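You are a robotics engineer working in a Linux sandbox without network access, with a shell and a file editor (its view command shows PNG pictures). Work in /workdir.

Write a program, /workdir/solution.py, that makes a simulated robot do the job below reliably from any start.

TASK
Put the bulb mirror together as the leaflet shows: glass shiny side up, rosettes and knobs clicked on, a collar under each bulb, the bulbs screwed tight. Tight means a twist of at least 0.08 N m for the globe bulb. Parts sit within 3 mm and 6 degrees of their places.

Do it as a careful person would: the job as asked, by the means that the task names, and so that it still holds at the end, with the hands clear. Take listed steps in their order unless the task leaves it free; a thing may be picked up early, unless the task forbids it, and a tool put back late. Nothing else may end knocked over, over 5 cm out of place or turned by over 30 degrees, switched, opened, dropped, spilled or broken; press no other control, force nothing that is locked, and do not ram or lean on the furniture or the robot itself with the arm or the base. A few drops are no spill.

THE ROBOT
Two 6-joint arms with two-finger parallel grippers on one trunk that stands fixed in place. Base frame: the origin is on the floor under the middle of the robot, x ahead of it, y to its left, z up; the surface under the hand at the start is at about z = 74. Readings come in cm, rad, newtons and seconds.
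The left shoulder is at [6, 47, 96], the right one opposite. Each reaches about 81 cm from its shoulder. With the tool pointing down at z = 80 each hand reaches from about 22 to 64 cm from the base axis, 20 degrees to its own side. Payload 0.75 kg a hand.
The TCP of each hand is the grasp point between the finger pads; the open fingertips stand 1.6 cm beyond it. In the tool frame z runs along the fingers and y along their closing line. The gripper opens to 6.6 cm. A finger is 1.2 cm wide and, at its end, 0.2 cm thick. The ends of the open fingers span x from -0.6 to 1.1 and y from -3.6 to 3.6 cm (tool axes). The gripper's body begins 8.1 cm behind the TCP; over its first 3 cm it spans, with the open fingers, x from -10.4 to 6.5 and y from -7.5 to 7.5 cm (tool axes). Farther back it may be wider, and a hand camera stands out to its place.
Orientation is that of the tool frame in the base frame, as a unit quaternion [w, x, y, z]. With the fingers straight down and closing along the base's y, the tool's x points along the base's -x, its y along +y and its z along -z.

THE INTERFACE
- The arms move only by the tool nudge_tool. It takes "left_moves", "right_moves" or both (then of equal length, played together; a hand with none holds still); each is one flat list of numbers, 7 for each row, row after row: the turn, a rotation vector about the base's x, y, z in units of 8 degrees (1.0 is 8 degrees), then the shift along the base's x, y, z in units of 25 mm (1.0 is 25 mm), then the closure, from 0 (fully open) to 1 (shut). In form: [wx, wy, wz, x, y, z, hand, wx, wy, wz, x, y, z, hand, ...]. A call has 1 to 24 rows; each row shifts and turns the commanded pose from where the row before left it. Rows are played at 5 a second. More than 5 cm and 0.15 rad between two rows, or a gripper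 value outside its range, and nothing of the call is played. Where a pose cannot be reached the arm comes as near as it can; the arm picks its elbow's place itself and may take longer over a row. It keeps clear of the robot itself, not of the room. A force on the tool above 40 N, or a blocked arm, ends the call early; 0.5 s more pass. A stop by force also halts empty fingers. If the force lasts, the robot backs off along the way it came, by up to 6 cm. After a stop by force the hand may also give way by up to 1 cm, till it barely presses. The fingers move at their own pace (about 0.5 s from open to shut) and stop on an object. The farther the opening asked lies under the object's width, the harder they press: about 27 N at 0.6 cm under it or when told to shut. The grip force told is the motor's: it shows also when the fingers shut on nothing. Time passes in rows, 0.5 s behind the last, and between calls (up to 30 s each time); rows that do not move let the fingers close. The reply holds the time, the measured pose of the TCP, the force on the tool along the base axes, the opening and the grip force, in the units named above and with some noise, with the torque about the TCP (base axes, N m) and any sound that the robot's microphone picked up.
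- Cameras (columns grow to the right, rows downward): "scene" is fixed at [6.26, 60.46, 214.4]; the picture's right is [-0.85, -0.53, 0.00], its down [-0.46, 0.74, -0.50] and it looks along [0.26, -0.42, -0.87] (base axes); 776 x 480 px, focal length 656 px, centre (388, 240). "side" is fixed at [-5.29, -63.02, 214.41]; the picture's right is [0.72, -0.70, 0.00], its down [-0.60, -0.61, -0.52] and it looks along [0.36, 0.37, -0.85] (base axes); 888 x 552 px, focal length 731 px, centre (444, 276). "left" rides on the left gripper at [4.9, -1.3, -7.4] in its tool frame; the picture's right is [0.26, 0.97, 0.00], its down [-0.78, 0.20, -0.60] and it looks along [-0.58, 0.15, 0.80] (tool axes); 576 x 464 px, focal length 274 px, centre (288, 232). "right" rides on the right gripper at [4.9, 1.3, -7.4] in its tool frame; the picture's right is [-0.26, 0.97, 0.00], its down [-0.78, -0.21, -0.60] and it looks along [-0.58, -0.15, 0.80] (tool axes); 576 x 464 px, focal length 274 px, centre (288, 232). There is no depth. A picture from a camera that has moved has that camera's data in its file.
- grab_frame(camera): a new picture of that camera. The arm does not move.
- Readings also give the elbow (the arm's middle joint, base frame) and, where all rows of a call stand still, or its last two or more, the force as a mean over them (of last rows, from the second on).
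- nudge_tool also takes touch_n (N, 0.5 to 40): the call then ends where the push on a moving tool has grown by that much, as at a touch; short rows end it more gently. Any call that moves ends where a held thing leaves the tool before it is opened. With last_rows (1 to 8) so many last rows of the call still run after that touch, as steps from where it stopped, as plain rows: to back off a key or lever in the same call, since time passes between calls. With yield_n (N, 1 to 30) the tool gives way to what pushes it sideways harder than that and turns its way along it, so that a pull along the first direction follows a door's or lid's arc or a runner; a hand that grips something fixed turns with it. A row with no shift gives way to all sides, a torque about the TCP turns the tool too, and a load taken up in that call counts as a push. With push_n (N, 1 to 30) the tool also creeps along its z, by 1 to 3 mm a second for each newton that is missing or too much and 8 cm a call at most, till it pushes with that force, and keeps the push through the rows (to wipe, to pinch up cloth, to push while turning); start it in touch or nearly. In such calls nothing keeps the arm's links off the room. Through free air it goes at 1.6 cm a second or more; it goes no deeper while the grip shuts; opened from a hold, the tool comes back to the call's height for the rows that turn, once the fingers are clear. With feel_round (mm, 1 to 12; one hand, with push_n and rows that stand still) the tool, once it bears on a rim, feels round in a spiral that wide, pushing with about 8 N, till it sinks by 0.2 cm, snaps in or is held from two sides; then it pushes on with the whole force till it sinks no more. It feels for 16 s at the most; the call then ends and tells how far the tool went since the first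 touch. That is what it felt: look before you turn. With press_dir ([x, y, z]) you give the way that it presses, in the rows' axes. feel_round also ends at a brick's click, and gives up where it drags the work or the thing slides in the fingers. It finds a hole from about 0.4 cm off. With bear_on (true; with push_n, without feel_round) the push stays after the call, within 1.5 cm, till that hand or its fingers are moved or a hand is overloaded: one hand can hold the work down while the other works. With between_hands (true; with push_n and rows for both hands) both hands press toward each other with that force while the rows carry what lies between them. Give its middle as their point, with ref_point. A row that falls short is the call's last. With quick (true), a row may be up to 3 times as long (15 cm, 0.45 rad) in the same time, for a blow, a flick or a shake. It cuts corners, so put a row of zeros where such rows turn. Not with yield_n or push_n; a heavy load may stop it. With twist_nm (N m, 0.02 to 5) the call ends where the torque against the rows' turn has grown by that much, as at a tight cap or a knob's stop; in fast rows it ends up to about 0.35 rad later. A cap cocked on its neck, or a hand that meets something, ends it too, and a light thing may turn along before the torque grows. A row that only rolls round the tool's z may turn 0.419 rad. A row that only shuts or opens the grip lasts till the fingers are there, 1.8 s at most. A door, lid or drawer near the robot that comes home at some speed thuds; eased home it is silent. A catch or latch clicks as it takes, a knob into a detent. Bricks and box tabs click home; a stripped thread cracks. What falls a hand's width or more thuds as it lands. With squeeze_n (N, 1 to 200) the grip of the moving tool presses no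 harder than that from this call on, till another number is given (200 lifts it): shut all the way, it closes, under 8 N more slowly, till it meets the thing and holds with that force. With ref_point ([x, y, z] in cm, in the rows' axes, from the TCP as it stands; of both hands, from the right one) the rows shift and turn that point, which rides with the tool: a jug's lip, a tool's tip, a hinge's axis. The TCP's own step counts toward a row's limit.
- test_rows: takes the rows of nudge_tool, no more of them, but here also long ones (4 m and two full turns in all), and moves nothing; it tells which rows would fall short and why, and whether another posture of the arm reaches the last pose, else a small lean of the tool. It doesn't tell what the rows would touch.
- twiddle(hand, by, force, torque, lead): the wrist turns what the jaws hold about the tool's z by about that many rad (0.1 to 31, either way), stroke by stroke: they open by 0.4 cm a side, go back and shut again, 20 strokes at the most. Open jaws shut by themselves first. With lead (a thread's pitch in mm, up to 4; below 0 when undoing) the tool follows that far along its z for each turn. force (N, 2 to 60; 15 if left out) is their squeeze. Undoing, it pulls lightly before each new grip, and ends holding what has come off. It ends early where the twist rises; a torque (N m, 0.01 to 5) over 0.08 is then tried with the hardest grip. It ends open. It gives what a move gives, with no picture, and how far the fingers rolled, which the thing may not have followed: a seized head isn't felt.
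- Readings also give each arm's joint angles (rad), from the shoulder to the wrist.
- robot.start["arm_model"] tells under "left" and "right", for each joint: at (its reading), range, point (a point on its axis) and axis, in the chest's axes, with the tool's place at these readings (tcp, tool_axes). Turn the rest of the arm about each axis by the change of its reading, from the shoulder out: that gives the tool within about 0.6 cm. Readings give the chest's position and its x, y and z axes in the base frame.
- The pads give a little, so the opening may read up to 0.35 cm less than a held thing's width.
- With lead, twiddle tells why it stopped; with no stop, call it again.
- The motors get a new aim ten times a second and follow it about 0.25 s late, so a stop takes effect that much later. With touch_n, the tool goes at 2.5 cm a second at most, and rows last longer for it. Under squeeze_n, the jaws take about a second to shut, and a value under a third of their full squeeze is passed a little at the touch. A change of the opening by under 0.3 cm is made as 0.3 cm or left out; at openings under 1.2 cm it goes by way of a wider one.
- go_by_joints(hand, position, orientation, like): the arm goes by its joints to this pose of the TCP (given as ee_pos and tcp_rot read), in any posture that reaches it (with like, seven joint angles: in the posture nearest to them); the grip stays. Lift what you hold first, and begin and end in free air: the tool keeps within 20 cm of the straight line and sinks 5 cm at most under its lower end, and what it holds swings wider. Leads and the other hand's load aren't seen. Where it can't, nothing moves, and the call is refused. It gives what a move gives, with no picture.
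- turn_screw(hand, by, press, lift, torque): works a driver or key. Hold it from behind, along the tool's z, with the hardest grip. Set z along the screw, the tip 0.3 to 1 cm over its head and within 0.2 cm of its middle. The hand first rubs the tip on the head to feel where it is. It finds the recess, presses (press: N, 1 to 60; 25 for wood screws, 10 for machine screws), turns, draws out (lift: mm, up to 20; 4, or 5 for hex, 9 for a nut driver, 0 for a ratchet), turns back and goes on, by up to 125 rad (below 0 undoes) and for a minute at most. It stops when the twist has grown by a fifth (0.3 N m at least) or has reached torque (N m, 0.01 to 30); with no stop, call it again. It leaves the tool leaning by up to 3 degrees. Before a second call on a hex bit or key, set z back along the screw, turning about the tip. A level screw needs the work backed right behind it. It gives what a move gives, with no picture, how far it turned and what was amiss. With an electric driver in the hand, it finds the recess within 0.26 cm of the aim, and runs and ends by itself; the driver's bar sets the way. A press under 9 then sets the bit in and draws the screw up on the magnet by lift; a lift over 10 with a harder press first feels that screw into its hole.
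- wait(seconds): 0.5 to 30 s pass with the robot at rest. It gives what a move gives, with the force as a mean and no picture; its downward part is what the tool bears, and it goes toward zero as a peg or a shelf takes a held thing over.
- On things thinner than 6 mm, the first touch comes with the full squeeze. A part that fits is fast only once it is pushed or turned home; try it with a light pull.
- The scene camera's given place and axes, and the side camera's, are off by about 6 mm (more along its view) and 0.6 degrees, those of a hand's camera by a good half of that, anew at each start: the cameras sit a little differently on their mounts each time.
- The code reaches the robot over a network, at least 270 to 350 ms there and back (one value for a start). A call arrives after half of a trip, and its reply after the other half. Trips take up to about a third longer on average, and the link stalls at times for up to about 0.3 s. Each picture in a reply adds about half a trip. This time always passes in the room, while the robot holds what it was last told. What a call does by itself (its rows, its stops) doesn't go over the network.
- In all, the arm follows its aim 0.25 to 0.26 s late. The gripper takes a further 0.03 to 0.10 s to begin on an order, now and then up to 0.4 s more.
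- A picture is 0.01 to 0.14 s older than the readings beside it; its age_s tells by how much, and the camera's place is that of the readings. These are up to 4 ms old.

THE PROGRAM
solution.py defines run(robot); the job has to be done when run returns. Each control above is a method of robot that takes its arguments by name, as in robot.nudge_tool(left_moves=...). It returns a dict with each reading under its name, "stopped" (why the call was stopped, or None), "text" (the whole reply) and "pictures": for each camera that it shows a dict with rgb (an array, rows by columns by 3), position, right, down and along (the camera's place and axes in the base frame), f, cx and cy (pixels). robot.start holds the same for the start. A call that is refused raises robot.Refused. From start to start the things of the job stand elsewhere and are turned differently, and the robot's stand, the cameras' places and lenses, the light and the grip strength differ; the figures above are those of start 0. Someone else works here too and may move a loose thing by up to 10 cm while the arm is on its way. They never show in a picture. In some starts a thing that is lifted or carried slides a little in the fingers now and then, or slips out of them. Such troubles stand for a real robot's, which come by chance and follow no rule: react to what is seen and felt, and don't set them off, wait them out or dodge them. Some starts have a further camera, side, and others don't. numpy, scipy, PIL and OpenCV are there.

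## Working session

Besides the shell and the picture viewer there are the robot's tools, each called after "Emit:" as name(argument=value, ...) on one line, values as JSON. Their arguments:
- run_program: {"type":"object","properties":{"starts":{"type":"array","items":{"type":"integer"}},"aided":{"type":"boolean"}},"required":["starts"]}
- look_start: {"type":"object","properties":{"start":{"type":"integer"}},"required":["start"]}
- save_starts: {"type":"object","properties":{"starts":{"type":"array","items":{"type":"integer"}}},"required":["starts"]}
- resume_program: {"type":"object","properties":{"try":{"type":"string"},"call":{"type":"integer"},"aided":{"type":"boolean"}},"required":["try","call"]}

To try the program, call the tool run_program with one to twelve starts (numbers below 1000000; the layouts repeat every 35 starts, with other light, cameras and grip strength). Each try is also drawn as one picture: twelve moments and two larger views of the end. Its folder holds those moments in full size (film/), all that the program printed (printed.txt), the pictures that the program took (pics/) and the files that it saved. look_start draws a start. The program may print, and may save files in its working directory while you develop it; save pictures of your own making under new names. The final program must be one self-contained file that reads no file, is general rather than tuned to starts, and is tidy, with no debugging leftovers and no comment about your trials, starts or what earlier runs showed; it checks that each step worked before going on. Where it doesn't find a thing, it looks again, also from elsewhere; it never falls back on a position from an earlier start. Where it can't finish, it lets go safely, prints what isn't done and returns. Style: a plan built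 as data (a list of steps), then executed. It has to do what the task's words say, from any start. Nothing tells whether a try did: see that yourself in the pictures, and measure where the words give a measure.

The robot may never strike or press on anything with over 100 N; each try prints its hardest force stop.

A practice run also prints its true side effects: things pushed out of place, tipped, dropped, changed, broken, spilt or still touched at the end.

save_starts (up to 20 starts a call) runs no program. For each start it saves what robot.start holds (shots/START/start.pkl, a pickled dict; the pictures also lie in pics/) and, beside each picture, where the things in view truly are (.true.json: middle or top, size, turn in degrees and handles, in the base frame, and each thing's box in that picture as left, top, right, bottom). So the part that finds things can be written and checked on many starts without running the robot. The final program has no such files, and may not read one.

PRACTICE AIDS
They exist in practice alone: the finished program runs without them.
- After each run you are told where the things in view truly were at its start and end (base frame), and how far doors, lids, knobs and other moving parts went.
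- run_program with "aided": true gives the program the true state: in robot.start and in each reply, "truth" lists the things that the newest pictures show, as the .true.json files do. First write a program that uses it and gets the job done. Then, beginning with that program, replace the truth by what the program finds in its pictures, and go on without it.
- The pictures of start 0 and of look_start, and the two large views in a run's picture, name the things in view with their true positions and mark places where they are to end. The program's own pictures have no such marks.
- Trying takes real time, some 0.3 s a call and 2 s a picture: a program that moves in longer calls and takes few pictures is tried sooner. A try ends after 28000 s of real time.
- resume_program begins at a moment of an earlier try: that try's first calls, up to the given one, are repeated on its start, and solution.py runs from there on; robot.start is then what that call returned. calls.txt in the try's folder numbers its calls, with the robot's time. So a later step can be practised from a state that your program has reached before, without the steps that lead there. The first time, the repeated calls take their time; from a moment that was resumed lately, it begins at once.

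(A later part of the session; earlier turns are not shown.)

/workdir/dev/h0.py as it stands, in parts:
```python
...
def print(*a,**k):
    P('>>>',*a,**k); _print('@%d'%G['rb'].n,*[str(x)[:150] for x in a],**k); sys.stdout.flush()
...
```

Emit:
run_program(starts=[216,185,195,196,199,202,205,207,208,209,186,194], aided=false)

```text
start 216: the program ran to its end; ended at 2372 s after 1086 calls; force stops 0; side effects: none; picture: runs/044_start216/film.png
truly, at the start (base frame, cm): bulb mirror frame middle [45.0, 4.3, 76.8], turned -90.0 degrees; square looking glass middle [50.5, 36.3, 76.8], turned -90.0 degrees; bulb collar middle [40.8, -20.9, 75.9], turned -90.0 degrees; bulb collar middle [36.8, -27.5, 75.9], turned -42.0 degrees; bulb collar middle [41.6, -35.3, 75.9], turned 82.0 degrees; bulb collar middle [28.5, -19.8, 75.7], turned 37.0 degrees; bulb collar middle [28.3, -27.1, 75.6], turned 74.0 degrees; bulb collar middle [31.4, -34.9, 75.9], turned 48.0 degrees; globe bulb middle [66.2, -35.5, 75.7], turned -163.0 degrees; globe bulb middle [62.3, -38.3, 75.7], turned -10.0 degrees; globe bulb middle [71.2, -22.4, 75.7], turned -31.0 degrees; globe bulb middle [49.8, -20.9, 78.6], turned -90.0 degrees; globe bulb middle [49.8, -27.5, 78.6], turned -90.0 degrees; globe bulb middle [49.8, -34.1, 78.6], turned -90.0 degrees; corner rosette middle [36.4, 44.6, 75.5], turned 21.0 degrees; corner rosette middle [37.4, 38.9, 75.5], turned -90.0 degrees
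truly, at the end (base frame, cm): bulb mirror frame middle [45.0, 4.3, 76.8], turned -90.0 degrees; square looking glass middle [47.5, 4.2, 78.6], turned -90.0 degrees; bulb collar middle [55.9, 19.1, 78.3], turned -80.0 degrees; bulb collar middle [47.4, 19.0, 78.3], turned -30.0 degrees; bulb collar middle [56.0, -10.5, 78.3], turned -177.0 degrees; bulb collar middle [39.0, -10.6, 78.3], turned 55.0 degrees; bulb collar middle [39.0, 19.0, 78.3], turned -35.0 degrees; bulb collar middle [47.4, -10.6, 78.3], turned 8.0 degrees; globe bulb middle [47.5, -10.5, 81.3], turned -118.0 degrees; globe bulb middle [39.0, -10.6, 81.3], turned -5.0 degrees; globe bulb middle [39.0, 19.0, 81.3], turned -100.0 degrees; globe bulb middle [56.0, 19.1, 81.3], turned 24.0 degrees; globe bulb middle [56.0, -10.5, 81.3], turned -10.0 degrees; globe bulb middle [47.5, 19.1, 81.3], turned -116.0 degrees; corner rosette middle [37.4, -5.8, 79.5], turned -120.0 degrees; corner rosette middle [37.4, 14.3, 79.5], turned -130.0 degrees
The mirror is put together.

start 185: the program ran to its end; ended at 2536 s after 1124 calls; force stops 0; side effects: none; picture: runs/044_start185/film.png
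truly, at the start (base frame, cm): bulb mirror frame middle [45.0, 4.3, 76.8], turned -90.0 degrees; square looking glass middle [50.5, 36.3, 76.8], turned -90.0 degrees; bulb collar middle [40.4, -20.7, 75.9], turned -91.0 degrees; bulb collar middle [42.2, -27.0, 75.9], turned 35.0 degrees; bulb collar middle [40.2, -33.9, 75.9], turned -91.0 degrees; bulb collar middle [30.0, -18.7, 75.9], turned -8.0 degrees; bulb collar middle [33.3, -27.3, 75.9], turned -91.0 degrees; bulb collar middle [34.4, -38.0, 75.7], turned 168.0 degrees; globe bulb middle [65.5, -22.4, 75.7], turned -131.0 degrees; globe bulb middle [68.2, -32.8, 75.7], turned -48.0 degrees; globe bulb middle [53.4, -42.5, 75.7], turned 172.0 degrees; globe bulb middle [48.2, -17.8, 76.5], turned 3.0 degrees; globe bulb middle [49.3, -27.4, 78.6], turned -91.0 degrees; globe bulb middle [45.8, -38.3, 76.3], turned -119.0 degrees; corner rosette middle [37.4, 44.2, 75.5], turned -90.0 degrees; corner rosette middle [37.4, 38.9, 75.5], turned -90.0 degrees
truly, at the end (base frame, cm): bulb mirror frame middle [44.9, 4.3, 76.8], turned -90.0 degrees; square looking glass middle [47.5, 4.2, 78.6], turned -90.0 degrees; bulb collar middle [55.9, 19.2, 78.3], turned -80.0 degrees; bulb collar middle [56.0, -10.4, 78.3], turned 116.0 degrees; bulb collar middle [47.4, -10.5, 78.3], turned -70.0 degrees; bulb collar middle [47.5, 19.1, 78.3], turned 72.0 degrees; bulb collar middle [39.0, 19.1, 78.3], turned -10.0 degrees; bulb collar middle [38.9, -10.4, 78.3], turned -117.0 degrees; globe bulb middle [38.9, 19.1, 81.3], turned 171.0 degrees; globe bulb middle [47.4, 19.1, 81.3], turned 151.0 degrees; globe bulb middle [38.9, -10.5, 81.3], turned -66.0 degrees; globe bulb middle [47.4, -10.5, 81.3], turned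 -66.0 degrees; globe bulb middle [55.9, 19.1, 81.3], turned 0.0 degrees; globe bulb middle [55.9, -10.5, 81.3], turned -115.0 degrees; corner rosette middle [37.3, -5.7, 79.5], turned -60.0 degrees; corner rosette middle [37.3, 14.4, 79.5], turned -120.0 degrees
set the collar at (-6.0, -14.8): the collar is no longer where it was
The mirror is put together.

start 195: the program ran to its end; ended at 2277 s after 1042 calls; force stops 0; side effects: none; picture: runs/044_start195/film.png
truly, at the start (base frame, cm): bulb mirror frame middle [45.0, 4.3, 76.8], turned -90.0 degrees; square looking glass middle [50.5, 36.3, 76.8], turned -90.0 degrees; bulb collar middle [39.9, -18.1, 75.9], turned 135.0 degrees; bulb collar middle [41.5, -25.2, 75.9], turned 117.0 degrees; bulb collar middle [43.4, -35.6, 75.9], turned -118.0 degrees; bulb collar middle [33.4, -18.2, 75.9], turned -94.0 degrees; bulb collar middle [33.8, -27.5, 75.9], turned -90.0 degrees; bulb collar middle [29.4, -38.6, 75.6], turned 36.0 degrees; globe bulb middle [70.3, -39.0, 75.7], turned 1.0 degrees; globe bulb middle [71.5, -25.0, 75.7], turned -13.0 degrees; globe bulb middle [57.9, -24.9, 78.6], turned -99.0 degrees; globe bulb middle [49.8, -20.9, 78.6], turned -90.0 degrees; globe bulb middle [49.8, -27.5, 78.6], turned -90.0 degrees; globe bulb middle [49.8, -34.1, 78.6], turned -90.0 degrees; corner rosette middle [37.4, 44.2, 75.5], turned -90.0 degrees; corner rosette middle [37.4, 38.9, 75.5], turned -90.0 degrees
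truly, at the end (base frame, cm): bulb mirror frame middle [44.8, 4.4, 76.8], turned -91.0 degrees; square looking glass middle [47.3, 4.3, 78.6], turned -91.0 degrees; bulb collar middle [56.0, 19.0, 78.3], turned 164.0 degrees; bulb collar middle [55.5, -10.6, 78.3], turned 176.0 degrees; bulb collar middle [47.0, -10.5, 78.3], turned -99.0 degrees; bulb collar middle [47.6, 19.1, 78.3], turned -56.0 degrees; bulb collar middle [39.1, 19.2, 78.3], turned -139.0 degrees; bulb collar middle [38.5, -10.3, 78.3], turned 96.0 degrees; globe bulb middle [38.5, -10.3, 81.3], turned -99.0 degrees; globe bulb middle [39.0, 19.3, 81.3], turned -122.0 degrees; globe bulb middle [56.0, 19.0, 81.3], turned -121.0 degrees; globe bulb middle [55.5, -10.6, 81.3], turned -31.0 degrees; globe bulb middle [47.5, 19.1, 81.3], turned 19.0 degrees; globe bulb middle [47.0, -10.5, 81.3], turned 171.0 degrees; corner rosette middle [37.4, 14.6, 79.5], turned -141.0 degrees; corner rosette middle [57.1, -6.0, 79.5], turned -171.0 degrees
The mirror is put together.

start 196: the program ran to its end; ended at 2353 s after 1062 calls; force stops 0; side effects: none; picture: runs/044_start196/film.png
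truly, at the start (base frame, cm): bulb mirror frame middle [48.2, 5.5, 76.8], turned -87.0 degrees; square looking glass middle [50.5, 36.3, 76.8], turned -90.0 degrees; bulb collar middle [41.7, -20.0, 75.9], turned 9.0 degrees; bulb collar middle [40.8, -27.5, 75.9], turned -90.0 degrees; bulb collar middle [40.8, -34.1, 75.9], turned -90.0 degrees; bulb collar middle [29.4, -17.2, 75.6], turned 81.0 degrees; bulb collar middle [33.8, -27.5, 75.9], turned -90.0 degrees; bulb collar middle [29.0, -33.6, 75.8], turned 161.0 degrees; globe bulb middle [56.8, -20.9, 78.6], turned -90.0 degrees; globe bulb middle [69.2, -26.0, 75.7], turned -56.0 degrees; globe bulb middle [65.4, -35.1, 75.7], turned 54.0 degrees; globe bulb middle [55.9, -15.7, 76.0], turned 67.0 degrees; globe bulb middle [49.8, -27.5, 78.6], turned -90.0 degrees; globe bulb middle [50.5, -40.5, 75.7], turned -79.0 degrees; corner rosette middle [38.7, 45.4, 75.5], turned 89.0 degrees; corner rosette middle [37.4, 39.0, 75.5], turned -90.0 degrees
truly, at the end (base frame, cm): bulb mirror frame middle [48.1, 5.4, 76.8], turned -87.0 degrees; square looking glass middle [50.7, 5.6, 78.6], turned -87.0 degrees; bulb collar middle [59.8, -8.8, 78.3], turned 78.0 degrees; bulb collar middle [49.9, 20.3, 78.3], turned 19.0 degrees; bulb collar middle [51.4, -9.2, 78.3], turned -10.0 degrees; bulb collar middle [58.3, 20.7, 78.3], turned 126.0 degrees; bulb collar middle [41.4, 19.8, 78.3], turned 0.0 degrees; bulb collar middle [43.0, -9.7, 78.3], turned -139.0 degrees; globe bulb middle [58.4, 20.8, 81.3], turned 20.0 degrees; globe bulb middle [41.4, 19.9, 81.3], turned -93.0 degrees; globe bulb middle [51.4, -9.2, 81.3], turned 155.0 degrees; globe bulb middle [42.9, -9.7, 81.3], turned -44.0 degrees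; globe bulb middle [59.9, -8.8, 81.3], turned -31.0 degrees; globe bulb middle [49.9, 20.3, 81.3], turned 62.0 degrees; corner rosette middle [60.2, 16.1, 79.5], turned -53.0 degrees; corner rosette middle [41.1, -5.0, 79.5], turned -60.0 degrees
The mirror is put together.

start 199: the program ran to its end; ended at 2489 s after 1088 calls; force stops 0; side effects: none; picture: runs/044_start199/film.png
truly, at the start (base frame, cm): bulb mirror frame middle [43.5, 4.8, 76.8], turned -88.0 degrees; square looking glass middle [50.5, 36.3, 76.8], turned -90.0 degrees; bulb collar middle [43.6, -19.6, 75.9], turned 111.0 degrees; bulb collar middle [40.8, -27.5, 75.9], turned -90.0 degrees; bulb collar middle [40.8, -34.1, 75.9], turned -90.0 degrees; bulb collar middle [37.6, -19.4, 75.9], turned 93.0 degrees; bulb collar middle [33.8, -27.5, 75.9], turned -90.0 degrees; bulb collar middle [28.6, -33.9, 75.7], turned -153.0 degrees; globe bulb middle [69.7, -26.9, 75.7], turned -26.0 degrees; globe bulb middle [58.1, -15.4, 75.7], turned 91.0 degrees; globe bulb middle [63.4, -27.1, 75.7], turned -1.0 degrees; globe bulb middle [49.8, -20.9, 78.6], turned -90.0 degrees; globe bulb middle [44.8, -28.4, 76.5], turned 162.0 degrees; globe bulb middle [51.9, -43.1, 75.7], turned -98.0 degrees; corner rosette middle [29.9, 38.4, 75.5], turned -153.0 degrees; corner rosette middle [38.9, 45.6, 75.5], turned 114.0 degrees
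truly, at the end (base frame, cm): bulb mirror frame middle [43.4, 4.9, 76.8], turned -89.0 degrees; square looking glass middle [46.0, 4.8, 78.6], turned -89.0 degrees; bulb collar middle [54.7, -9.7, 78.3], turned 148.0 degrees; bulb collar middle [37.1, 19.5, 78.3], turned -22.0 degrees; bulb collar middle [45.6, 19.6, 78.3], turned -53.0 degrees; bulb collar middle [54.1, 19.9, 78.3], turned 132.0 degrees; bulb collar middle [46.2, -9.9, 78.3], turned -80.0 degrees; bulb collar middle [37.7, -10.1, 78.3], turned -94.0 degrees; globe bulb middle [37.7, -10.1, 81.3], turned -89.0 degrees; globe bulb middle [37.1, 19.5, 81.3], turned 79.0 degrees; globe bulb middle [45.6, 19.7, 81.3], turned -98.0 degrees; globe bulb middle [54.1, 19.9, 81.3], turned -11.0 degrees; globe bulb middle [54.7, -9.7, 81.3], turned -96.0 degrees; globe bulb middle [46.2, -9.9, 81.3], turned 122.0 degrees; corner rosette middle [36.0, -5.4, 79.5], turned 66.0 degrees; corner rosette middle [56.2, -5.0, 79.5], turned 164.0 degrees
set the bulb at (-6.0, -14.8): no bulb is within reach
The mirror is put together.

start 202: the program ran to its end; ended at 2372 s after 1028 calls; force stops 0; side effects: none; picture: runs/044_start202/film.png
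truly, at the start (base frame, cm): bulb mirror frame middle [47.0, 4.5, 76.8], turned -88.0 degrees; square looking glass middle [50.7, 37.9, 76.8], turned -87.0 degrees; bulb collar middle [42.7, -19.5, 75.9], turned 17.0 degrees; bulb collar middle [39.9, -28.4, 75.9], turned 123.0 degrees; bulb collar middle [41.2, -36.8, 75.9], turned 51.0 degrees; bulb collar middle [32.0, -21.3, 75.9], turned -42.0 degrees; bulb collar middle [33.8, -27.5, 75.9], turned -90.0 degrees; bulb collar middle [29.4, -38.3, 75.6], turned 145.0 degrees; globe bulb middle [56.8, -20.9, 78.6], turned -90.0 degrees; globe bulb middle [67.5, -27.5, 75.7], turned 24.0 degrees; globe bulb middle [55.7, -31.1, 76.5], turned -61.0 degrees; globe bulb middle [49.8, -20.9, 78.6], turned -90.0 degrees; globe bulb middle [49.8, -27.5, 78.6], turned -90.0 degrees; globe bulb middle [49.8, -34.1, 78.6], turned -90.0 degrees; corner rosette middle [37.2, 45.2, 75.5], turned -87.0 degrees; corner rosette middle [37.4, 39.9, 75.5], turned -87.0 degrees
truly, at the end (base frame, cm): bulb mirror frame middle [46.9, 4.5, 76.8], turned -88.0 degrees; square looking glass middle [49.5, 4.5, 78.6], turned -89.0 degrees; bulb collar middle [57.5, 19.5, 78.3], turned 48.0 degrees; bulb collar middle [58.3, -9.9, 78.3], turned -157.0 degrees; bulb collar middle [49.0, 19.3, 78.3], turned 50.0 degrees; bulb collar middle [49.8, -10.2, 78.3], turned -82.0 degrees; bulb collar middle [40.5, 19.0, 78.3], turned -148.0 degrees; bulb collar middle [41.3, -10.4, 78.3], turned -125.0 degrees; globe bulb middle [58.3, -10.0, 81.3], turned -96.0 degrees; globe bulb middle [41.3, -10.5, 81.3], turned 144.0 degrees; globe bulb middle [40.5, 19.1, 81.3], turned 168.0 degrees; globe bulb middle [57.5, 19.6, 81.3], turned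 30.0 degrees; globe bulb middle [49.0, 19.3, 81.3], turned -151.0 degrees; globe bulb middle [49.8, -10.3, 81.3], turned -150.0 degrees; corner rosette middle [39.6, -5.8, 79.5], turned 133.0 degrees; corner rosette middle [39.1, 14.3, 79.5], turned 82.0 degrees
The mirror is put together.

start 205: the program ran to its end; ended at 2483 s after 1133 calls; force stops 0; side effects: none; picture: runs/044_start205/film.png
truly, at the start (base frame, cm): bulb mirror frame middle [45.2, 4.9, 76.8], turned -90.0 degrees; square looking glass middle [50.5, 36.3, 76.8], turned -90.0 degrees; bulb collar middle [43.5, -19.2, 75.9], turned -94.0 degrees; bulb collar middle [40.8, -27.5, 75.9], turned -90.0 degrees; bulb collar middle [35.9, -19.7, 75.9], turned 70.0 degrees; bulb collar middle [28.9, -21.6, 75.8], turned 75.0 degrees; bulb collar middle [32.1, -28.5, 75.9], turned -119.0 degrees; bulb collar middle [28.8, -34.7, 75.7], turned 177.0 degrees; globe bulb middle [65.0, -16.4, 75.7], turned 48.0 degrees; globe bulb middle [63.8, -22.9, 75.7], turned 92.0 degrees; globe bulb middle [68.1, -35.6, 75.7], turned 64.0 degrees; globe bulb middle [49.8, -20.9, 78.6], turned -90.0 degrees; globe bulb middle [49.8, -27.5, 78.6], turned -90.0 degrees; globe bulb middle [57.0, -41.7, 75.7], turned 158.0 degrees; corner rosette middle [37.4, 44.2, 75.5], turned -90.0 degrees; corner rosette middle [28.9, 44.3, 75.3], turned 111.0 degrees
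truly, at the end (base frame, cm): bulb mirror frame middle [45.0, 5.0, 76.8], turned -91.0 degrees; square looking glass middle [47.6, 5.0, 78.6], turned -91.0 degrees; bulb collar middle [56.1, 19.8, 78.3], turned -45.0 degrees; bulb collar middle [47.8, 19.8, 78.3], turned 17.0 degrees; bulb collar middle [55.8, -9.9, 78.3], turned 5.0 degrees; bulb collar middle [39.3, 19.8, 78.3], turned -45.0 degrees; bulb collar middle [47.3, -9.7, 78.3], turned -109.0 degrees; bulb collar middle [38.8, -9.8, 78.3], turned -127.0 degrees; globe bulb middle [38.8, -9.7, 81.3], turned 6.0 degrees; globe bulb middle [47.7, 19.8, 81.3], turned -77.0 degrees; globe bulb middle [47.3, -9.8, 81.3], turned 124.0 degrees; globe bulb middle [56.2, 19.7, 81.3], turned -42.0 degrees; globe bulb middle [55.8, -9.9, 81.3], turned -20.0 degrees; globe bulb middle [39.2, 19.9, 81.3], turned 1.0 degrees; corner rosette middle [37.6, 15.2, 79.5], turned -130.0 degrees; corner rosette middle [37.3, -4.9, 79.5], turned -146.0 degrees
set the bulb at (-6.0, -14.8): stopped in row 9 (right hand): the held thing left the tool; the commanded pose is now the measured one
The mirror is put together.

start 207: the program ran to its end; ended at 2481 s after 1141 calls; force stops 0; side effects: none; picture: runs/044_start207/film.png
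truly, at the start (base frame, cm): bulb mirror frame middle [44.4, 4.8, 76.8], turned -91.0 degrees; square looking glass middle [50.5, 36.3, 76.8], turned -90.0 degrees; bulb collar middle [41.8, -19.0, 75.9], turned -80.0 degrees; bulb collar middle [40.8, -27.5, 75.9], turned -90.0 degrees; bulb collar middle [40.8, -34.1, 75.9], turned -90.0 degrees; bulb collar middle [34.4, -18.0, 75.9], turned -129.0 degrees; bulb collar middle [28.5, -31.9, 75.7], turned -152.0 degrees; bulb collar middle [35.1, -38.4, 75.7], turned 84.0 degrees; globe bulb middle [56.8, -20.9, 78.6], turned -90.0 degrees; globe bulb middle [56.8, -27.5, 78.6], turned -90.0 degrees; globe bulb middle [64.7, -37.3, 75.7], turned -41.0 degrees; globe bulb middle [49.8, -20.9, 78.6], turned -90.0 degrees; globe bulb middle [49.8, -27.5, 78.6], turned -90.0 degrees; globe bulb middle [49.8, -34.1, 78.6], turned -90.0 degrees; corner rosette middle [37.4, 44.2, 75.5], turned -90.0 degrees; corner rosette middle [30.8, 45.8, 75.5], turned -123.0 degrees
truly, at the end (base frame, cm): bulb mirror frame middle [44.3, 4.7, 76.8], turned -91.0 degrees; square looking glass middle [46.8, 4.6, 78.6], turned -91.0 degrees; bulb collar middle [55.7, 19.2, 78.3], turned -45.0 degrees; bulb collar middle [47.2, 19.4, 78.3], turned 20.0 degrees; bulb collar middle [46.5, -10.1, 78.3], turned -68.0 degrees; bulb collar middle [55.0, -10.3, 78.3], turned -79.0 degrees; bulb collar middle [38.0, -9.9, 78.3], turned -125.0 degrees; bulb collar middle [38.7, 19.6, 78.3], turned -118.0 degrees; globe bulb middle [54.9, -10.4, 81.3], turned -25.0 degrees; globe bulb middle [47.1, 19.4, 81.3], turned 161.0 degrees; globe bulb middle [38.0, -10.0, 81.3], turned 164.0 degrees; globe bulb middle [55.6, 19.2, 81.3],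 turned -39.0 degrees; globe bulb middle [46.5, -10.2, 81.3], turned 10.0 degrees; globe bulb middle [38.6, 19.6, 81.3], turned 36.0 degrees; corner rosette middle [36.9, 14.9, 79.5], turned -118.0 degrees; corner rosette middle [36.5, -5.2, 79.5], turned 78.0 degrees
set the rosette at (-7.6, 10.1): the fingers did not close on the rosette
The mirror is put together.

start 208: the program ran to its end; ended at 2257 s after 1027 calls; force stops 0; side effects: none; picture: runs/044_start208/film.png
truly, at the start (base frame, cm): bulb mirror frame middle [45.0, 4.3, 76.8], turned -90.0 degrees; square looking glass middle [53.8, 37.8, 76.8], turned -87.0 degrees; bulb collar middle [40.8, -20.9, 75.9], turned -90.0 degrees; bulb collar middle [40.8, -27.5, 75.9], turned -90.0 degrees; bulb collar middle [40.4, -36.4, 75.9], turned 146.0 degrees; bulb collar middle [30.2, -17.8, 75.7], turned -19.0 degrees; bulb collar middle [33.8, -27.5, 75.9], turned -90.0 degrees; bulb collar middle [33.8, -34.1, 75.9], turned -90.0 degrees; globe bulb middle [71.0, -29.0, 75.7], turned 36.0 degrees; globe bulb middle [56.5, -23.8, 76.5], turned -158.0 degrees; globe bulb middle [56.8, -34.1, 78.6], turned -90.0 degrees; globe bulb middle [49.8, -20.9, 78.6], turned -90.0 degrees; globe bulb middle [49.8, -27.5, 78.6], turned -90.0 degrees; globe bulb middle [49.8, -34.1, 78.6], turned -90.0 degrees; corner rosette middle [35.0, 45.4, 75.5], turned 158.0 degrees; corner rosette middle [40.5, 39.7, 75.5], turned -87.0 degrees
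truly, at the end (base frame, cm): bulb mirror frame middle [45.0, 4.3, 76.8], turned -90.0 degrees; square looking glass middle [47.5, 4.3, 78.6], turned -90.0 degrees; bulb collar middle [55.9, -10.5, 78.3], turned -41.0 degrees; bulb collar middle [47.6, 19.0, 78.3], turned 16.0 degrees; bulb collar middle [47.4, -10.5, 78.3], turned 166.0 degrees; bulb collar middle [56.1, 19.0, 78.3], turned 28.0 degrees; bulb collar middle [39.0, 19.1, 78.3], turned -135.0 degrees; bulb collar middle [38.9, -10.5, 78.3], turned -40.0 degrees; globe bulb middle [39.1, 19.1, 81.3], turned -133.0 degrees; globe bulb middle [38.9, -10.5, 81.3], turned -43.0 degrees; globe bulb middle [47.4, -10.5, 81.3], turned 9.0 degrees; globe bulb middle [56.1, 19.0, 81.3], turned -48.0 degrees; globe bulb middle [55.9, -10.6, 81.3], turned -55.0 degrees; globe bulb middle [47.6, 19.1, 81.3], turned -60.0 degrees; corner rosette middle [37.3, -5.7, 79.5], turned 8.0 degrees; corner rosette middle [57.5, -5.9, 79.5], turned -26.0 degrees
The mirror is put together.

start 209: the program ran to its end; ended at 2457 s after 1081 calls; force stops 0; side effects: none; picture: runs/044_start209/film.png
truly, at the start (base frame, cm): bulb mirror frame middle [45.0, 4.3, 76.8], turned -90.0 degrees; square looking glass middle [52.9, 36.3, 76.8], turned -91.0 degrees; bulb collar middle [38.8, -17.9, 75.9], turned 115.0 degrees; bulb collar middle [40.8, -27.5, 75.9], turned -90.0 degrees; bulb collar middle [41.9, -38.0, 75.8], turned -149.0 degrees; bulb collar middle [32.3, -17.9, 75.9], turned -13.0 degrees; bulb collar middle [33.8, -27.5, 75.9], turned -90.0 degrees; bulb collar middle [33.8, -34.1, 75.9], turned -90.0 degrees; globe bulb middle [57.4, -39.7, 76.0], turned 109.0 degrees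; globe bulb middle [62.7, -23.1, 76.0], turned -154.0 degrees; globe bulb middle [67.9, -29.7, 75.7], turned 56.0 degrees; globe bulb middle [46.2, -19.1, 77.1], turned 144.0 degrees; globe bulb middle [49.8, -27.5, 78.6], turned -90.0 degrees; globe bulb middle [49.8, -34.1, 78.6], turned -90.0 degrees; corner rosette middle [40.7, 43.0, 75.5], turned 44.0 degrees; corner rosette middle [32.6, 38.9, 75.5], turned 22.0 degrees
truly, at the end (base frame, cm): bulb mirror frame middle [44.8, 4.4, 76.8], turned -91.0 degrees; square looking glass middle [47.2, 4.4, 78.6], turned -91.0 degrees; bulb collar middle [47.5, 19.1, 78.3], turned 153.0 degrees; bulb collar middle [56.0, 19.0, 78.3], turned -51.0 degrees; bulb collar middle [55.6, -10.5, 78.3], turned -29.0 degrees; bulb collar middle [47.1, -10.4, 78.3], turned -25.0 degrees; bulb collar middle [39.0, 19.3, 78.3], turned -10.0 degrees; bulb collar middle [38.5, -10.3, 78.3], turned -40.0 degrees; globe bulb middle [39.0, 19.3, 81.3], turned -77.0 degrees; globe bulb middle [38.5, -10.3, 81.3], turned 169.0 degrees; globe bulb middle [47.5, 19.1, 81.3], turned -95.0 degrees; globe bulb middle [47.0, -10.5, 81.3], turned 142.0 degrees; globe bulb middle [56.0, 19.0, 81.3], turned 88.0 degrees; globe bulb middle [55.5, -10.6, 81.3], turned -91.0 degrees; corner rosette middle [57.2, -5.9, 79.5], turned -17.0 degrees; corner rosette middle [37.3, 14.6, 79.5], turned -168.0 degrees
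The mirror is put together.

start 186: the program ran to its end; ended at 2830 s after 1223 calls; force stops 0; side effects: none; picture: runs/044_start186/film.png
truly, at the start (base frame, cm): bulb mirror frame middle [55.0, 4.3, 76.8], turned -90.0 degrees; square looking glass middle [60.5, 36.3, 76.8], turned -90.0 degrees; bulb collar middle [48.7, -22.4, 75.9], turned 91.0 degrees; bulb collar middle [50.0, -28.1, 75.9], turned -88.0 degrees; bulb collar middle [50.3, -34.7, 75.9], turned -88.0 degrees; bulb collar middle [42.8, -21.8, 75.9], turned -88.0 degrees; bulb collar middle [43.0, -28.4, 75.9], turned -88.0 degrees; bulb collar middle [41.8, -34.4, 75.9], turned 6.0 degrees; globe bulb middle [64.3, -31.5, 77.1], turned 129.0 degrees; globe bulb middle [73.5, -20.9, 75.7], turned 162.0 degrees; globe bulb middle [77.2, -31.8, 75.7], turned -44.0 degrees; globe bulb middle [58.8, -21.2, 78.6], turned -88.0 degrees; globe bulb middle [59.0, -27.8, 78.6], turned -88.0 degrees; globe bulb middle [59.3, -34.4, 78.6], turned -88.0 degrees; corner rosette middle [46.1, 44.8, 75.5], turned -9.0 degrees; corner rosette middle [47.4, 38.9, 75.5], turned -90.0 degrees
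truly, at the end (base frame, cm): bulb mirror frame middle [53.3, 3.4, 76.8], turned -96.0 degrees; square looking glass middle [55.7, 3.1, 78.6], turned -96.0 degrees; bulb collar middle [62.7, -12.4, 78.3], turned 129.0 degrees; bulb collar middle [57.3, 17.9, 78.3], turned 8.0 degrees; bulb collar middle [54.2, -11.5, 78.3], turned -60.0 degrees; bulb collar middle [48.9, 18.8, 78.3], turned -32.0 degrees; bulb collar middle [45.8, -10.7, 78.3], turned -59.0 degrees; bulb collar middle [65.8, 17.0, 78.3], turned 24.0 degrees; globe bulb middle [54.2, -11.5, 81.3], turned 166.0 degrees; globe bulb middle [45.7, -10.6, 81.3], turned 142.0 degrees; globe bulb middle [48.8, 18.8, 81.3], turned -22.0 degrees; globe bulb middle [62.6, -12.4, 81.3], turned -29.0 degrees; globe bulb middle [57.3, 17.9, 81.3], turned -59.0 degrees; globe bulb middle [65.8, 17.0, 81.3], turned -124.0 degrees; corner rosette middle [46.8, 14.3, 79.5], turned -50.0 degrees; corner rosette middle [66.8, 12.1, 79.5], turned 8.0 degrees
set the orange knob at (-12.0, -4.5): no orange knob is within reach
The mirror is put together.

start 194: the program ran to its end; ended at 2554 s after 1150 calls; force stops 0; side effects: none; picture: runs/044_start194/film.png
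truly, at the start (base frame, cm): bulb mirror frame middle [54.4, -4.6, 76.8], turned -92.0 degrees; square looking glass middle [60.5, 26.3, 76.8], turned -90.0 degrees; bulb collar middle [49.6, -29.9, 75.9], turned -86.0 degrees; bulb collar middle [50.1, -36.5, 75.9], turned -86.0 degrees; bulb collar middle [50.6, -43.1, 75.9], turned -86.0 degrees; bulb collar middle [41.9, -28.7, 75.9], turned -58.0 degrees; bulb collar middle [43.1, -37.0, 75.9], turned -86.0 degrees; bulb collar middle [38.9, -46.7, 75.6], turned 174.0 degrees; globe bulb middle [66.5, -38.9, 76.5], turned 28.0 degrees; globe bulb middle [76.3, -41.3, 75.7], turned -104.0 degrees; globe bulb middle [67.7, -47.3, 76.0], turned 105.0 degrees; globe bulb middle [58.6, -29.3, 78.6], turned -86.0 degrees; globe bulb middle [59.1, -35.9, 78.6], turned -86.0 degrees; globe bulb middle [59.6, -42.4, 78.6], turned -86.0 degrees; corner rosette middle [47.4, 34.2, 75.5], turned -90.0 degrees; corner rosette middle [47.4, 28.9, 75.5], turned -90.0 degrees
truly, at the end (base frame, cm): bulb mirror frame middle [52.7, -3.6, 76.8], turned -87.0 degrees; square looking glass middle [55.3, -3.5, 78.6], turned -87.0 degrees; bulb collar middle [54.6, 11.2, 78.3], turned -37.0 degrees; bulb collar middle [64.4, -17.9, 78.3], turned -14.0 degrees; bulb collar middle [55.9, -18.3, 78.3], turned -61.0 degrees; bulb collar middle [63.0, 11.6, 78.3], turned -29.0 degrees; bulb collar middle [46.0, 10.9, 78.3], turned -57.0 degrees; bulb collar middle [47.4, -18.6, 78.3], turned 147.0 degrees; globe bulb middle [46.0, 10.9, 81.3], turned -96.0 degrees; globe bulb middle [47.4, -18.7, 81.3], turned 176.0 degrees; globe bulb middle [55.9, -18.3, 81.3], turned 180.0 degrees; globe bulb middle [64.4, -17.9, 81.3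], turned -36.0 degrees; globe bulb middle [54.5, 11.3, 81.3], turned -157.0 degrees; globe bulb middle [63.0, 11.7, 81.3], turned -135.0 degrees; corner rosette middle [45.6, -14.0, 79.5], turned -10.0 degrees; corner rosette middle [44.7, 6.1, 79.5], turned -110.0 degrees
set the collar at (2.5, -14.8): the collar is no longer where it was
The mirror is put together.
```

```bash
cd /workdir/runs; ls 044_start216 044_start216/film | head -40; ls 044_start216/pics | tail -3; python3 -c "
from PIL import Image
print(Image.open('044_start216/film.png').size)"; tail -5 044_start216/calls.txt | cut -c1-250
```

```text
044_start216:
calls.txt
film
film.png
pics
printed.txt
solution.py

044_start216/film:
00_0s.png
01_46s.png
02_102s.png
03_231s.png
04_365s.png
05_561s.png
06_768s.png
07_948s.png
08_1172s.png
09_1613s.png
10_1985s.png
11_2372s.png
996_right.png
998_right.json
998_right.png
(1280, 1000)
1082 2362.3 s nudge_tool
1083 2364.3 s nudge_tool
1084 2366.0 s nudge_tool
1085 2367.6 s nudge_tool
1086 2372.2 s nudge_tool
```

View /workdir/runs/044_start205/film.png

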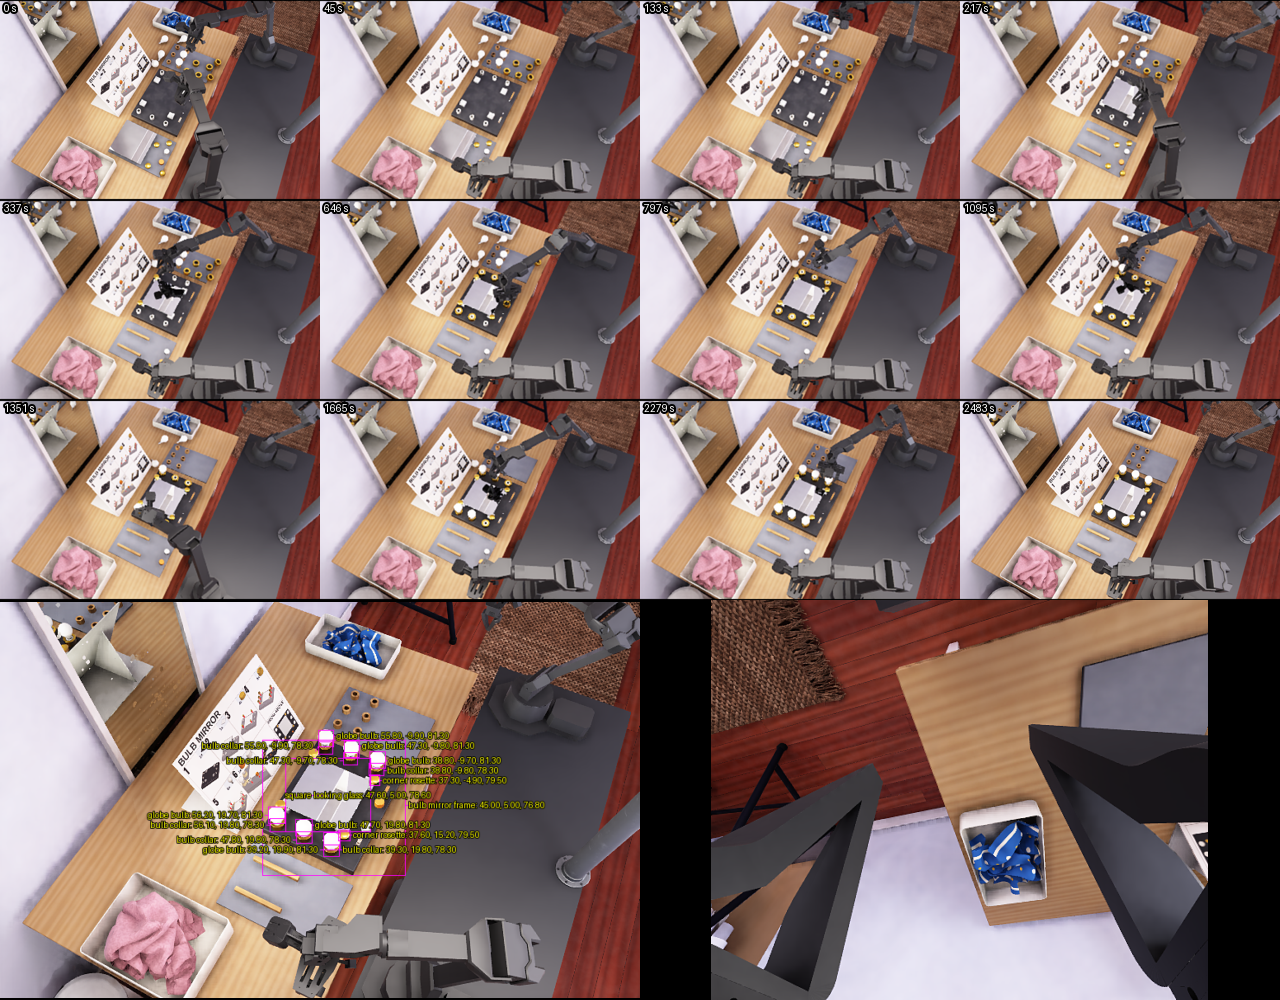

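```bash
cd /workdir/runs; cat > /workdir/dev/ends.py <<'EOF'
import sys,glob,os,re,json
import numpy as np, cv2
run=sys.argv[1]
dirs=sorted(glob.glob(f'/workdir/runs/{run}_start*'))
tiles=[];t2=[]
for d in dirs:
    f=sorted(glob.glob(d+'/film/*.png'))[-1]
    im=cv2.imread(f)
    h,w=im.shape[:2]
    c=im[int(h*.15):int(h*.8),int(w*.28):int(w*.78)]
    c=cv2.resize(c,(480,386),interpolation=cv2.INTER_CUBIC)
    cv2.putText(c,d.split('start')[-1],(5,20),0,.7,(0,0,255),2); tiles.append(c)
    ps=sorted(glob.glob(d+'/pics/*.png'),key=lambda p:int(os.path.basename(p).split('_')[0]))
    c=cv2.resize(cv2.imread(ps[-1]),(480,386)); cv2.putText(c,d.split('start')[-1],(5,20),0,.7,(0,0,255),2); t2.append(c)
for name,t in (('a',tiles),('b',t2)):
    while len(t)%4: t.append(np.zeros_like(t[0]))
    cv2.imwrite(f'/workdir/v/{name}.png',np.vstack([np.hstack(t[i:i+4]) for i in range(0,len(t),4)]))
EOF
python3 /workdir/dev/ends.py 044
```

```text
(no output)
```

View /workdir/v/a.png

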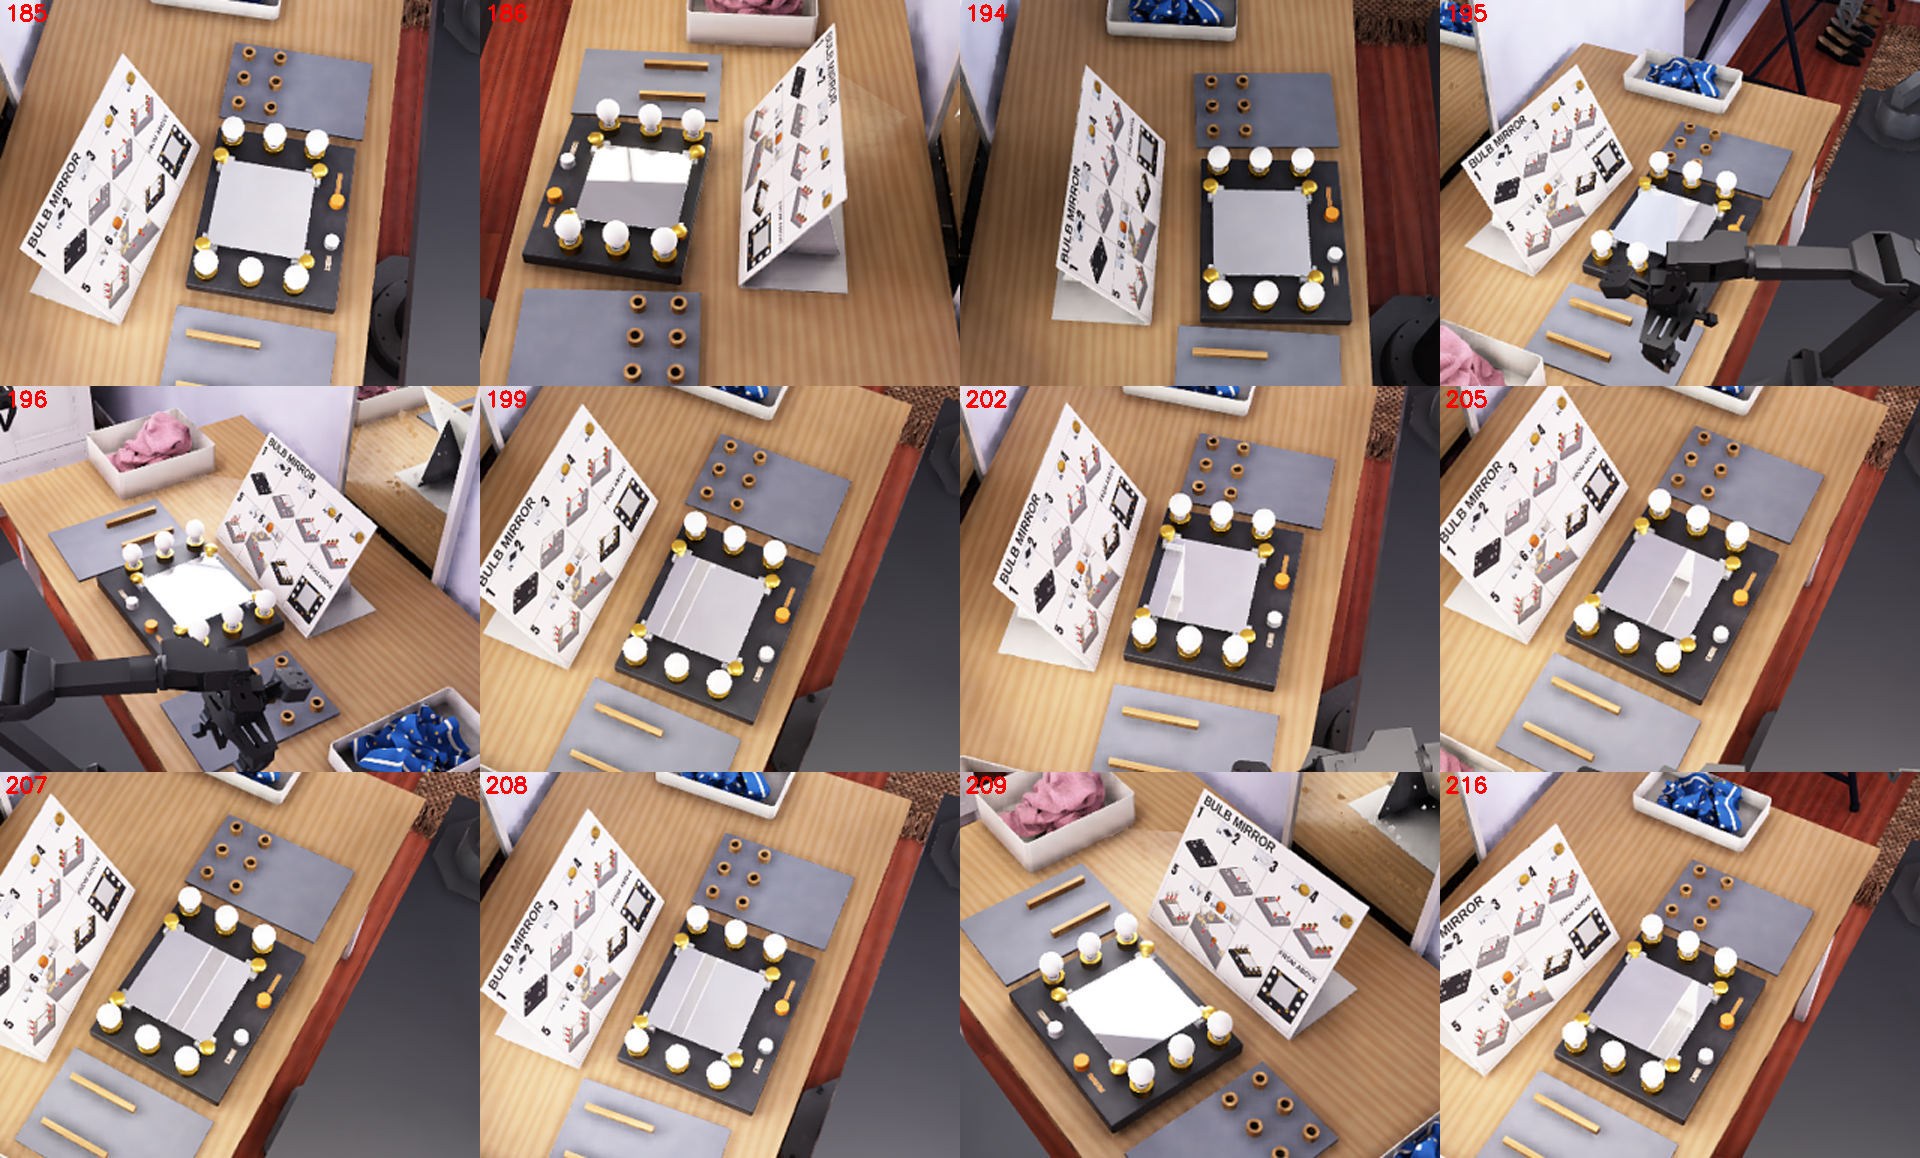

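View /workdir/v/b.png

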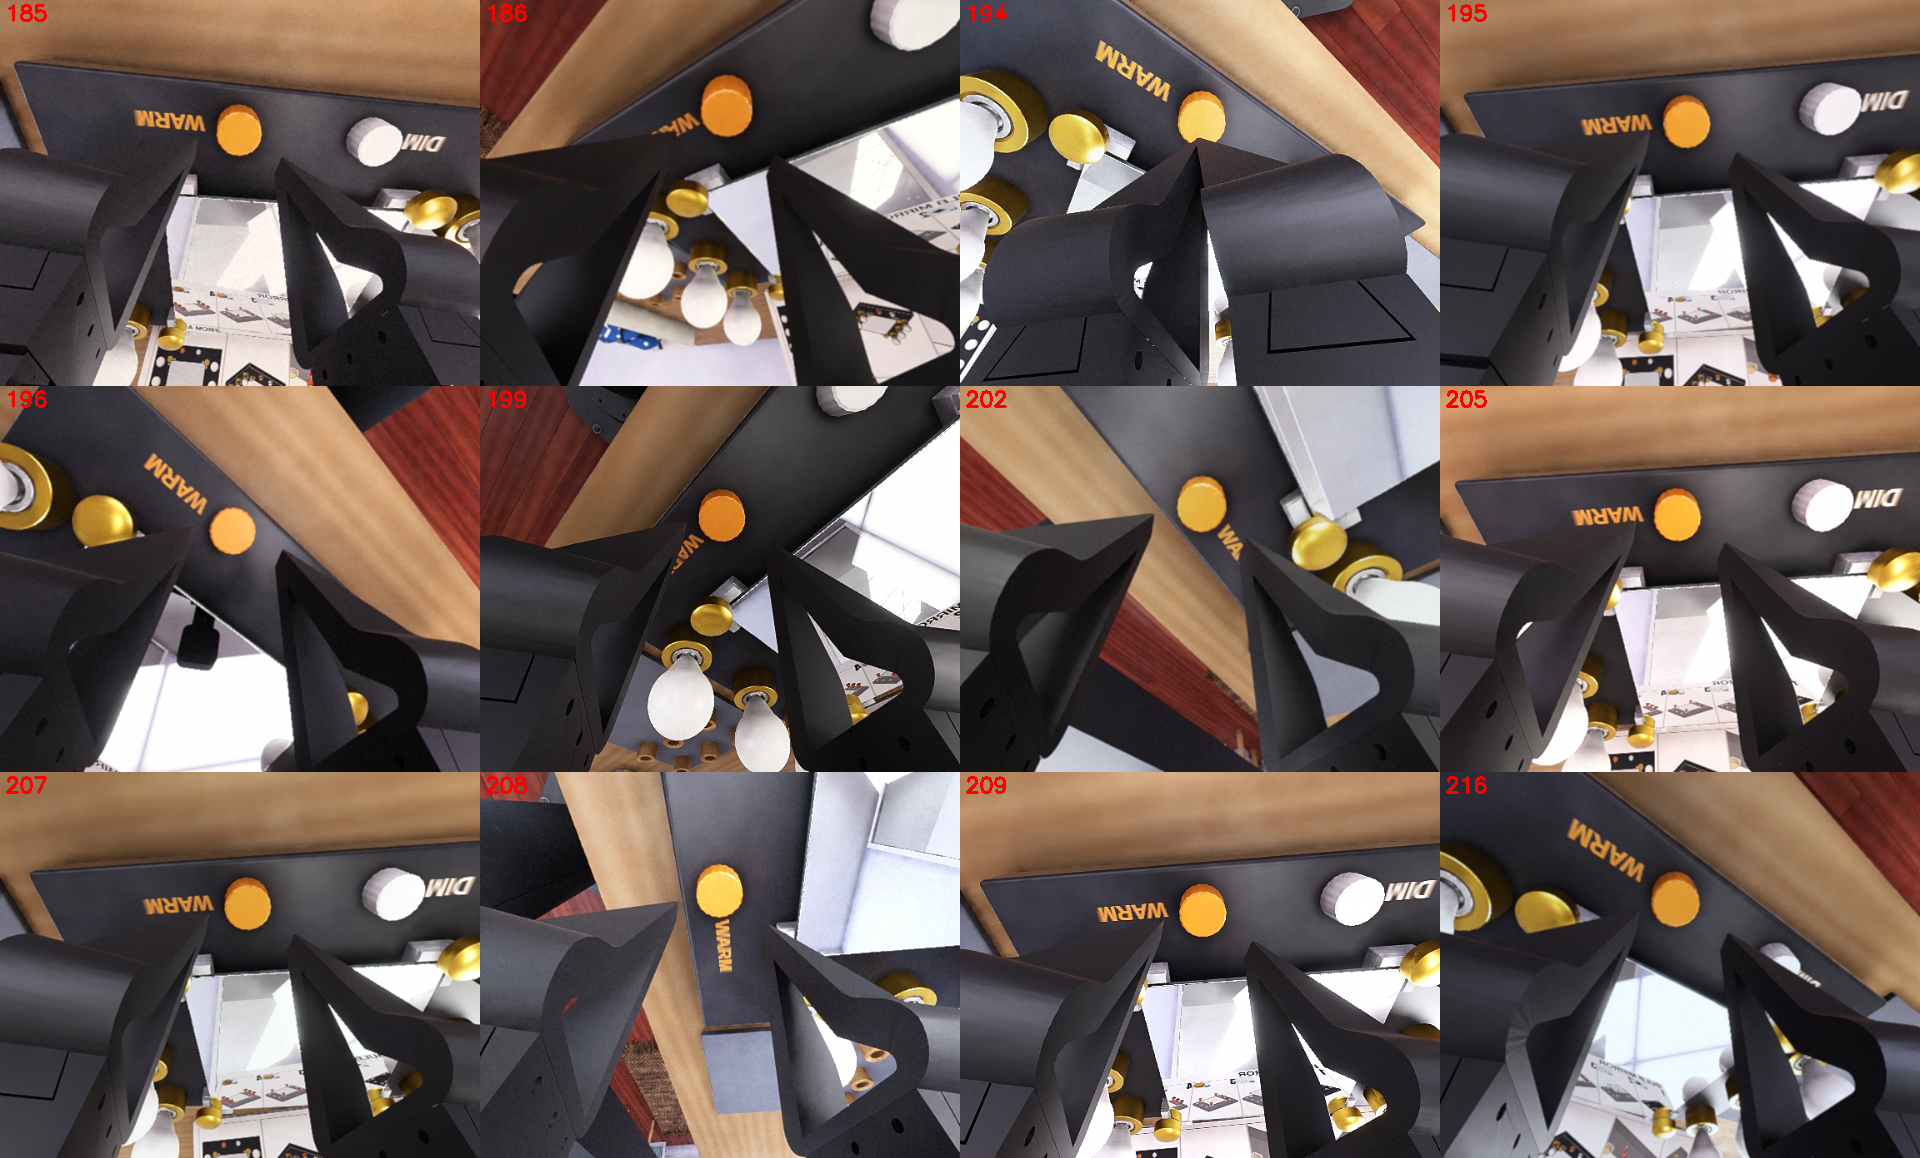

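```bash
cd /workdir/runs; cat 044_start205/printed.txt; grep -v "nudge_tool$\|grab_frame$" 044_start205/calls.txt | head -20; sed -n 1,3p 044_start205/calls.txt; ls 044_start205/pics/*.png | wc -l; python3 - <<'EOF'
import glob,os
ps=sorted(glob.glob('/workdir/runs/044_start205/pics/*.png'),key=lambda p:int(os.path.basename(p).split('_')[0]))
print([os.path.basename(p)[:-4] for p in ps[-75:]])
EOF
cat 044_start205/pics/$(ls 044_start205/pics | grep json | tail -1)
```

```text
set the bulb at (-6.0, -14.8): stopped in row 9 (right hand): the held thing left the tool; the commanded pose is now the measured one
The mirror is put together.
1 2.4 s go_by_joints
6 8.0 s go_by_joints
951 2099.8 s go_by_joints
1 2.4 s go_by_joints
2 3.6 s nudge_tool
3 3.9 s grab_frame
223
['710_right', '713_left', '719_left', '721_left', '723_left', '730_left', '735_left', '737_left', '790_left', '793_right', '798_right', '800_right', '806_right', '808_right', '810_right', '812_right', '817_right', '819_right', '821_right', '829_right', '833_right', '835_right', '890_right', '892_right', '897_right', '899_right', '905_right', '907_right', '909_right', '911_right', '916_right', '918_right', '920_right', '927_right', '931_right', '934_right', '937_left', '1007_left', '1010_right', '1023_left', '1026_right', '1028_right', '1030_right', '1032_right', '1034_right', '1036_right', '1038_right', '1040_right', '1043_right', '1045_right', '1048_right', '1050_right', '1055_right', '1057_right', '1063_right', '1065_right', '1067_right', '1069_right', '1074_right', '1076_right', '1078_right', '1084_right', '1088_right', '1090_right', '1144_right', '1147_left', '1154_left', '1156_left', '1158_left', '1172_left', '1174_left', '1180_left', '1182_left', '1184_left', '1199_left']
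{"position": [33.02, 17.01, 95.24], "right": [-0.4905, 0.8679, -0.079], "down": [0.521, 0.3647, 0.7718], "along": [0.6986, 0.3373, -0.631], "f": 274.0, "cx": 288.0, "cy": 232.0, "age_s": 0.03}
```

```bash
cd /workdir/runs; cat > /workdir/dev/ps.py <<'EOF'
import sys,glob,os
import numpy as np, cv2
d=glob.glob(f'/workdir/runs/{sys.argv[1]}_start{sys.argv[2]}')[0]; a,b=int(sys.argv[3]),int(sys.argv[4])
ps=[p for p in sorted(glob.glob(d+'/pics/*.png'),key=lambda p:int(os.path.basename(p).split('_')[0])) if a<=int(os.path.basename(p).split('_')[0])<=b]
t=[]
for p in ps:
    c=cv2.resize(cv2.imread(p),(384,309),interpolation=cv2.INTER_AREA); cv2.putText(c,os.path.basename(p)[:-4],(5,20),0,.6,(0,0,255),2); t.append(c)
while len(t)%5: t.append(np.zeros_like(t[0]))
cv2.imwrite('/workdir/v/a.png',np.vstack([np.hstack(t[i:i+5]) for i in range(0,len(t),5)]))
print(len(ps))
EOF
python3 /workdir/dev/ps.py 044 205 1007 1074; sed -n 938,960p 044_start205/calls.txt
```

```text
22
938 2059.7 s grab_frame
939 2076.9 s nudge_tool
940 2081.0 s nudge_tool
941 2081.3 s grab_frame
942 2082.9 s nudge_tool
943 2084.1 s nudge_tool
944 2086.7 s nudge_tool
945 2090.8 s nudge_tool
946 2092.2 s nudge_tool
947 2093.4 s nudge_tool
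948 2095.0 s nudge_tool
949 2097.0 s nudge_tool
950 2098.8 s nudge_tool
951 2099.8 s go_by_joints
952 2103.9 s nudge_tool
953 2107.6 s nudge_tool
954 2107.9 s grab_frame
955 2112.1 s nudge_tool
956 2116.4 s nudge_tool
957 2116.7 s grab_frame
958 2119.6 s nudge_tool
959 2119.9 s grab_frame
960 2123.2 s nudge_tool
```

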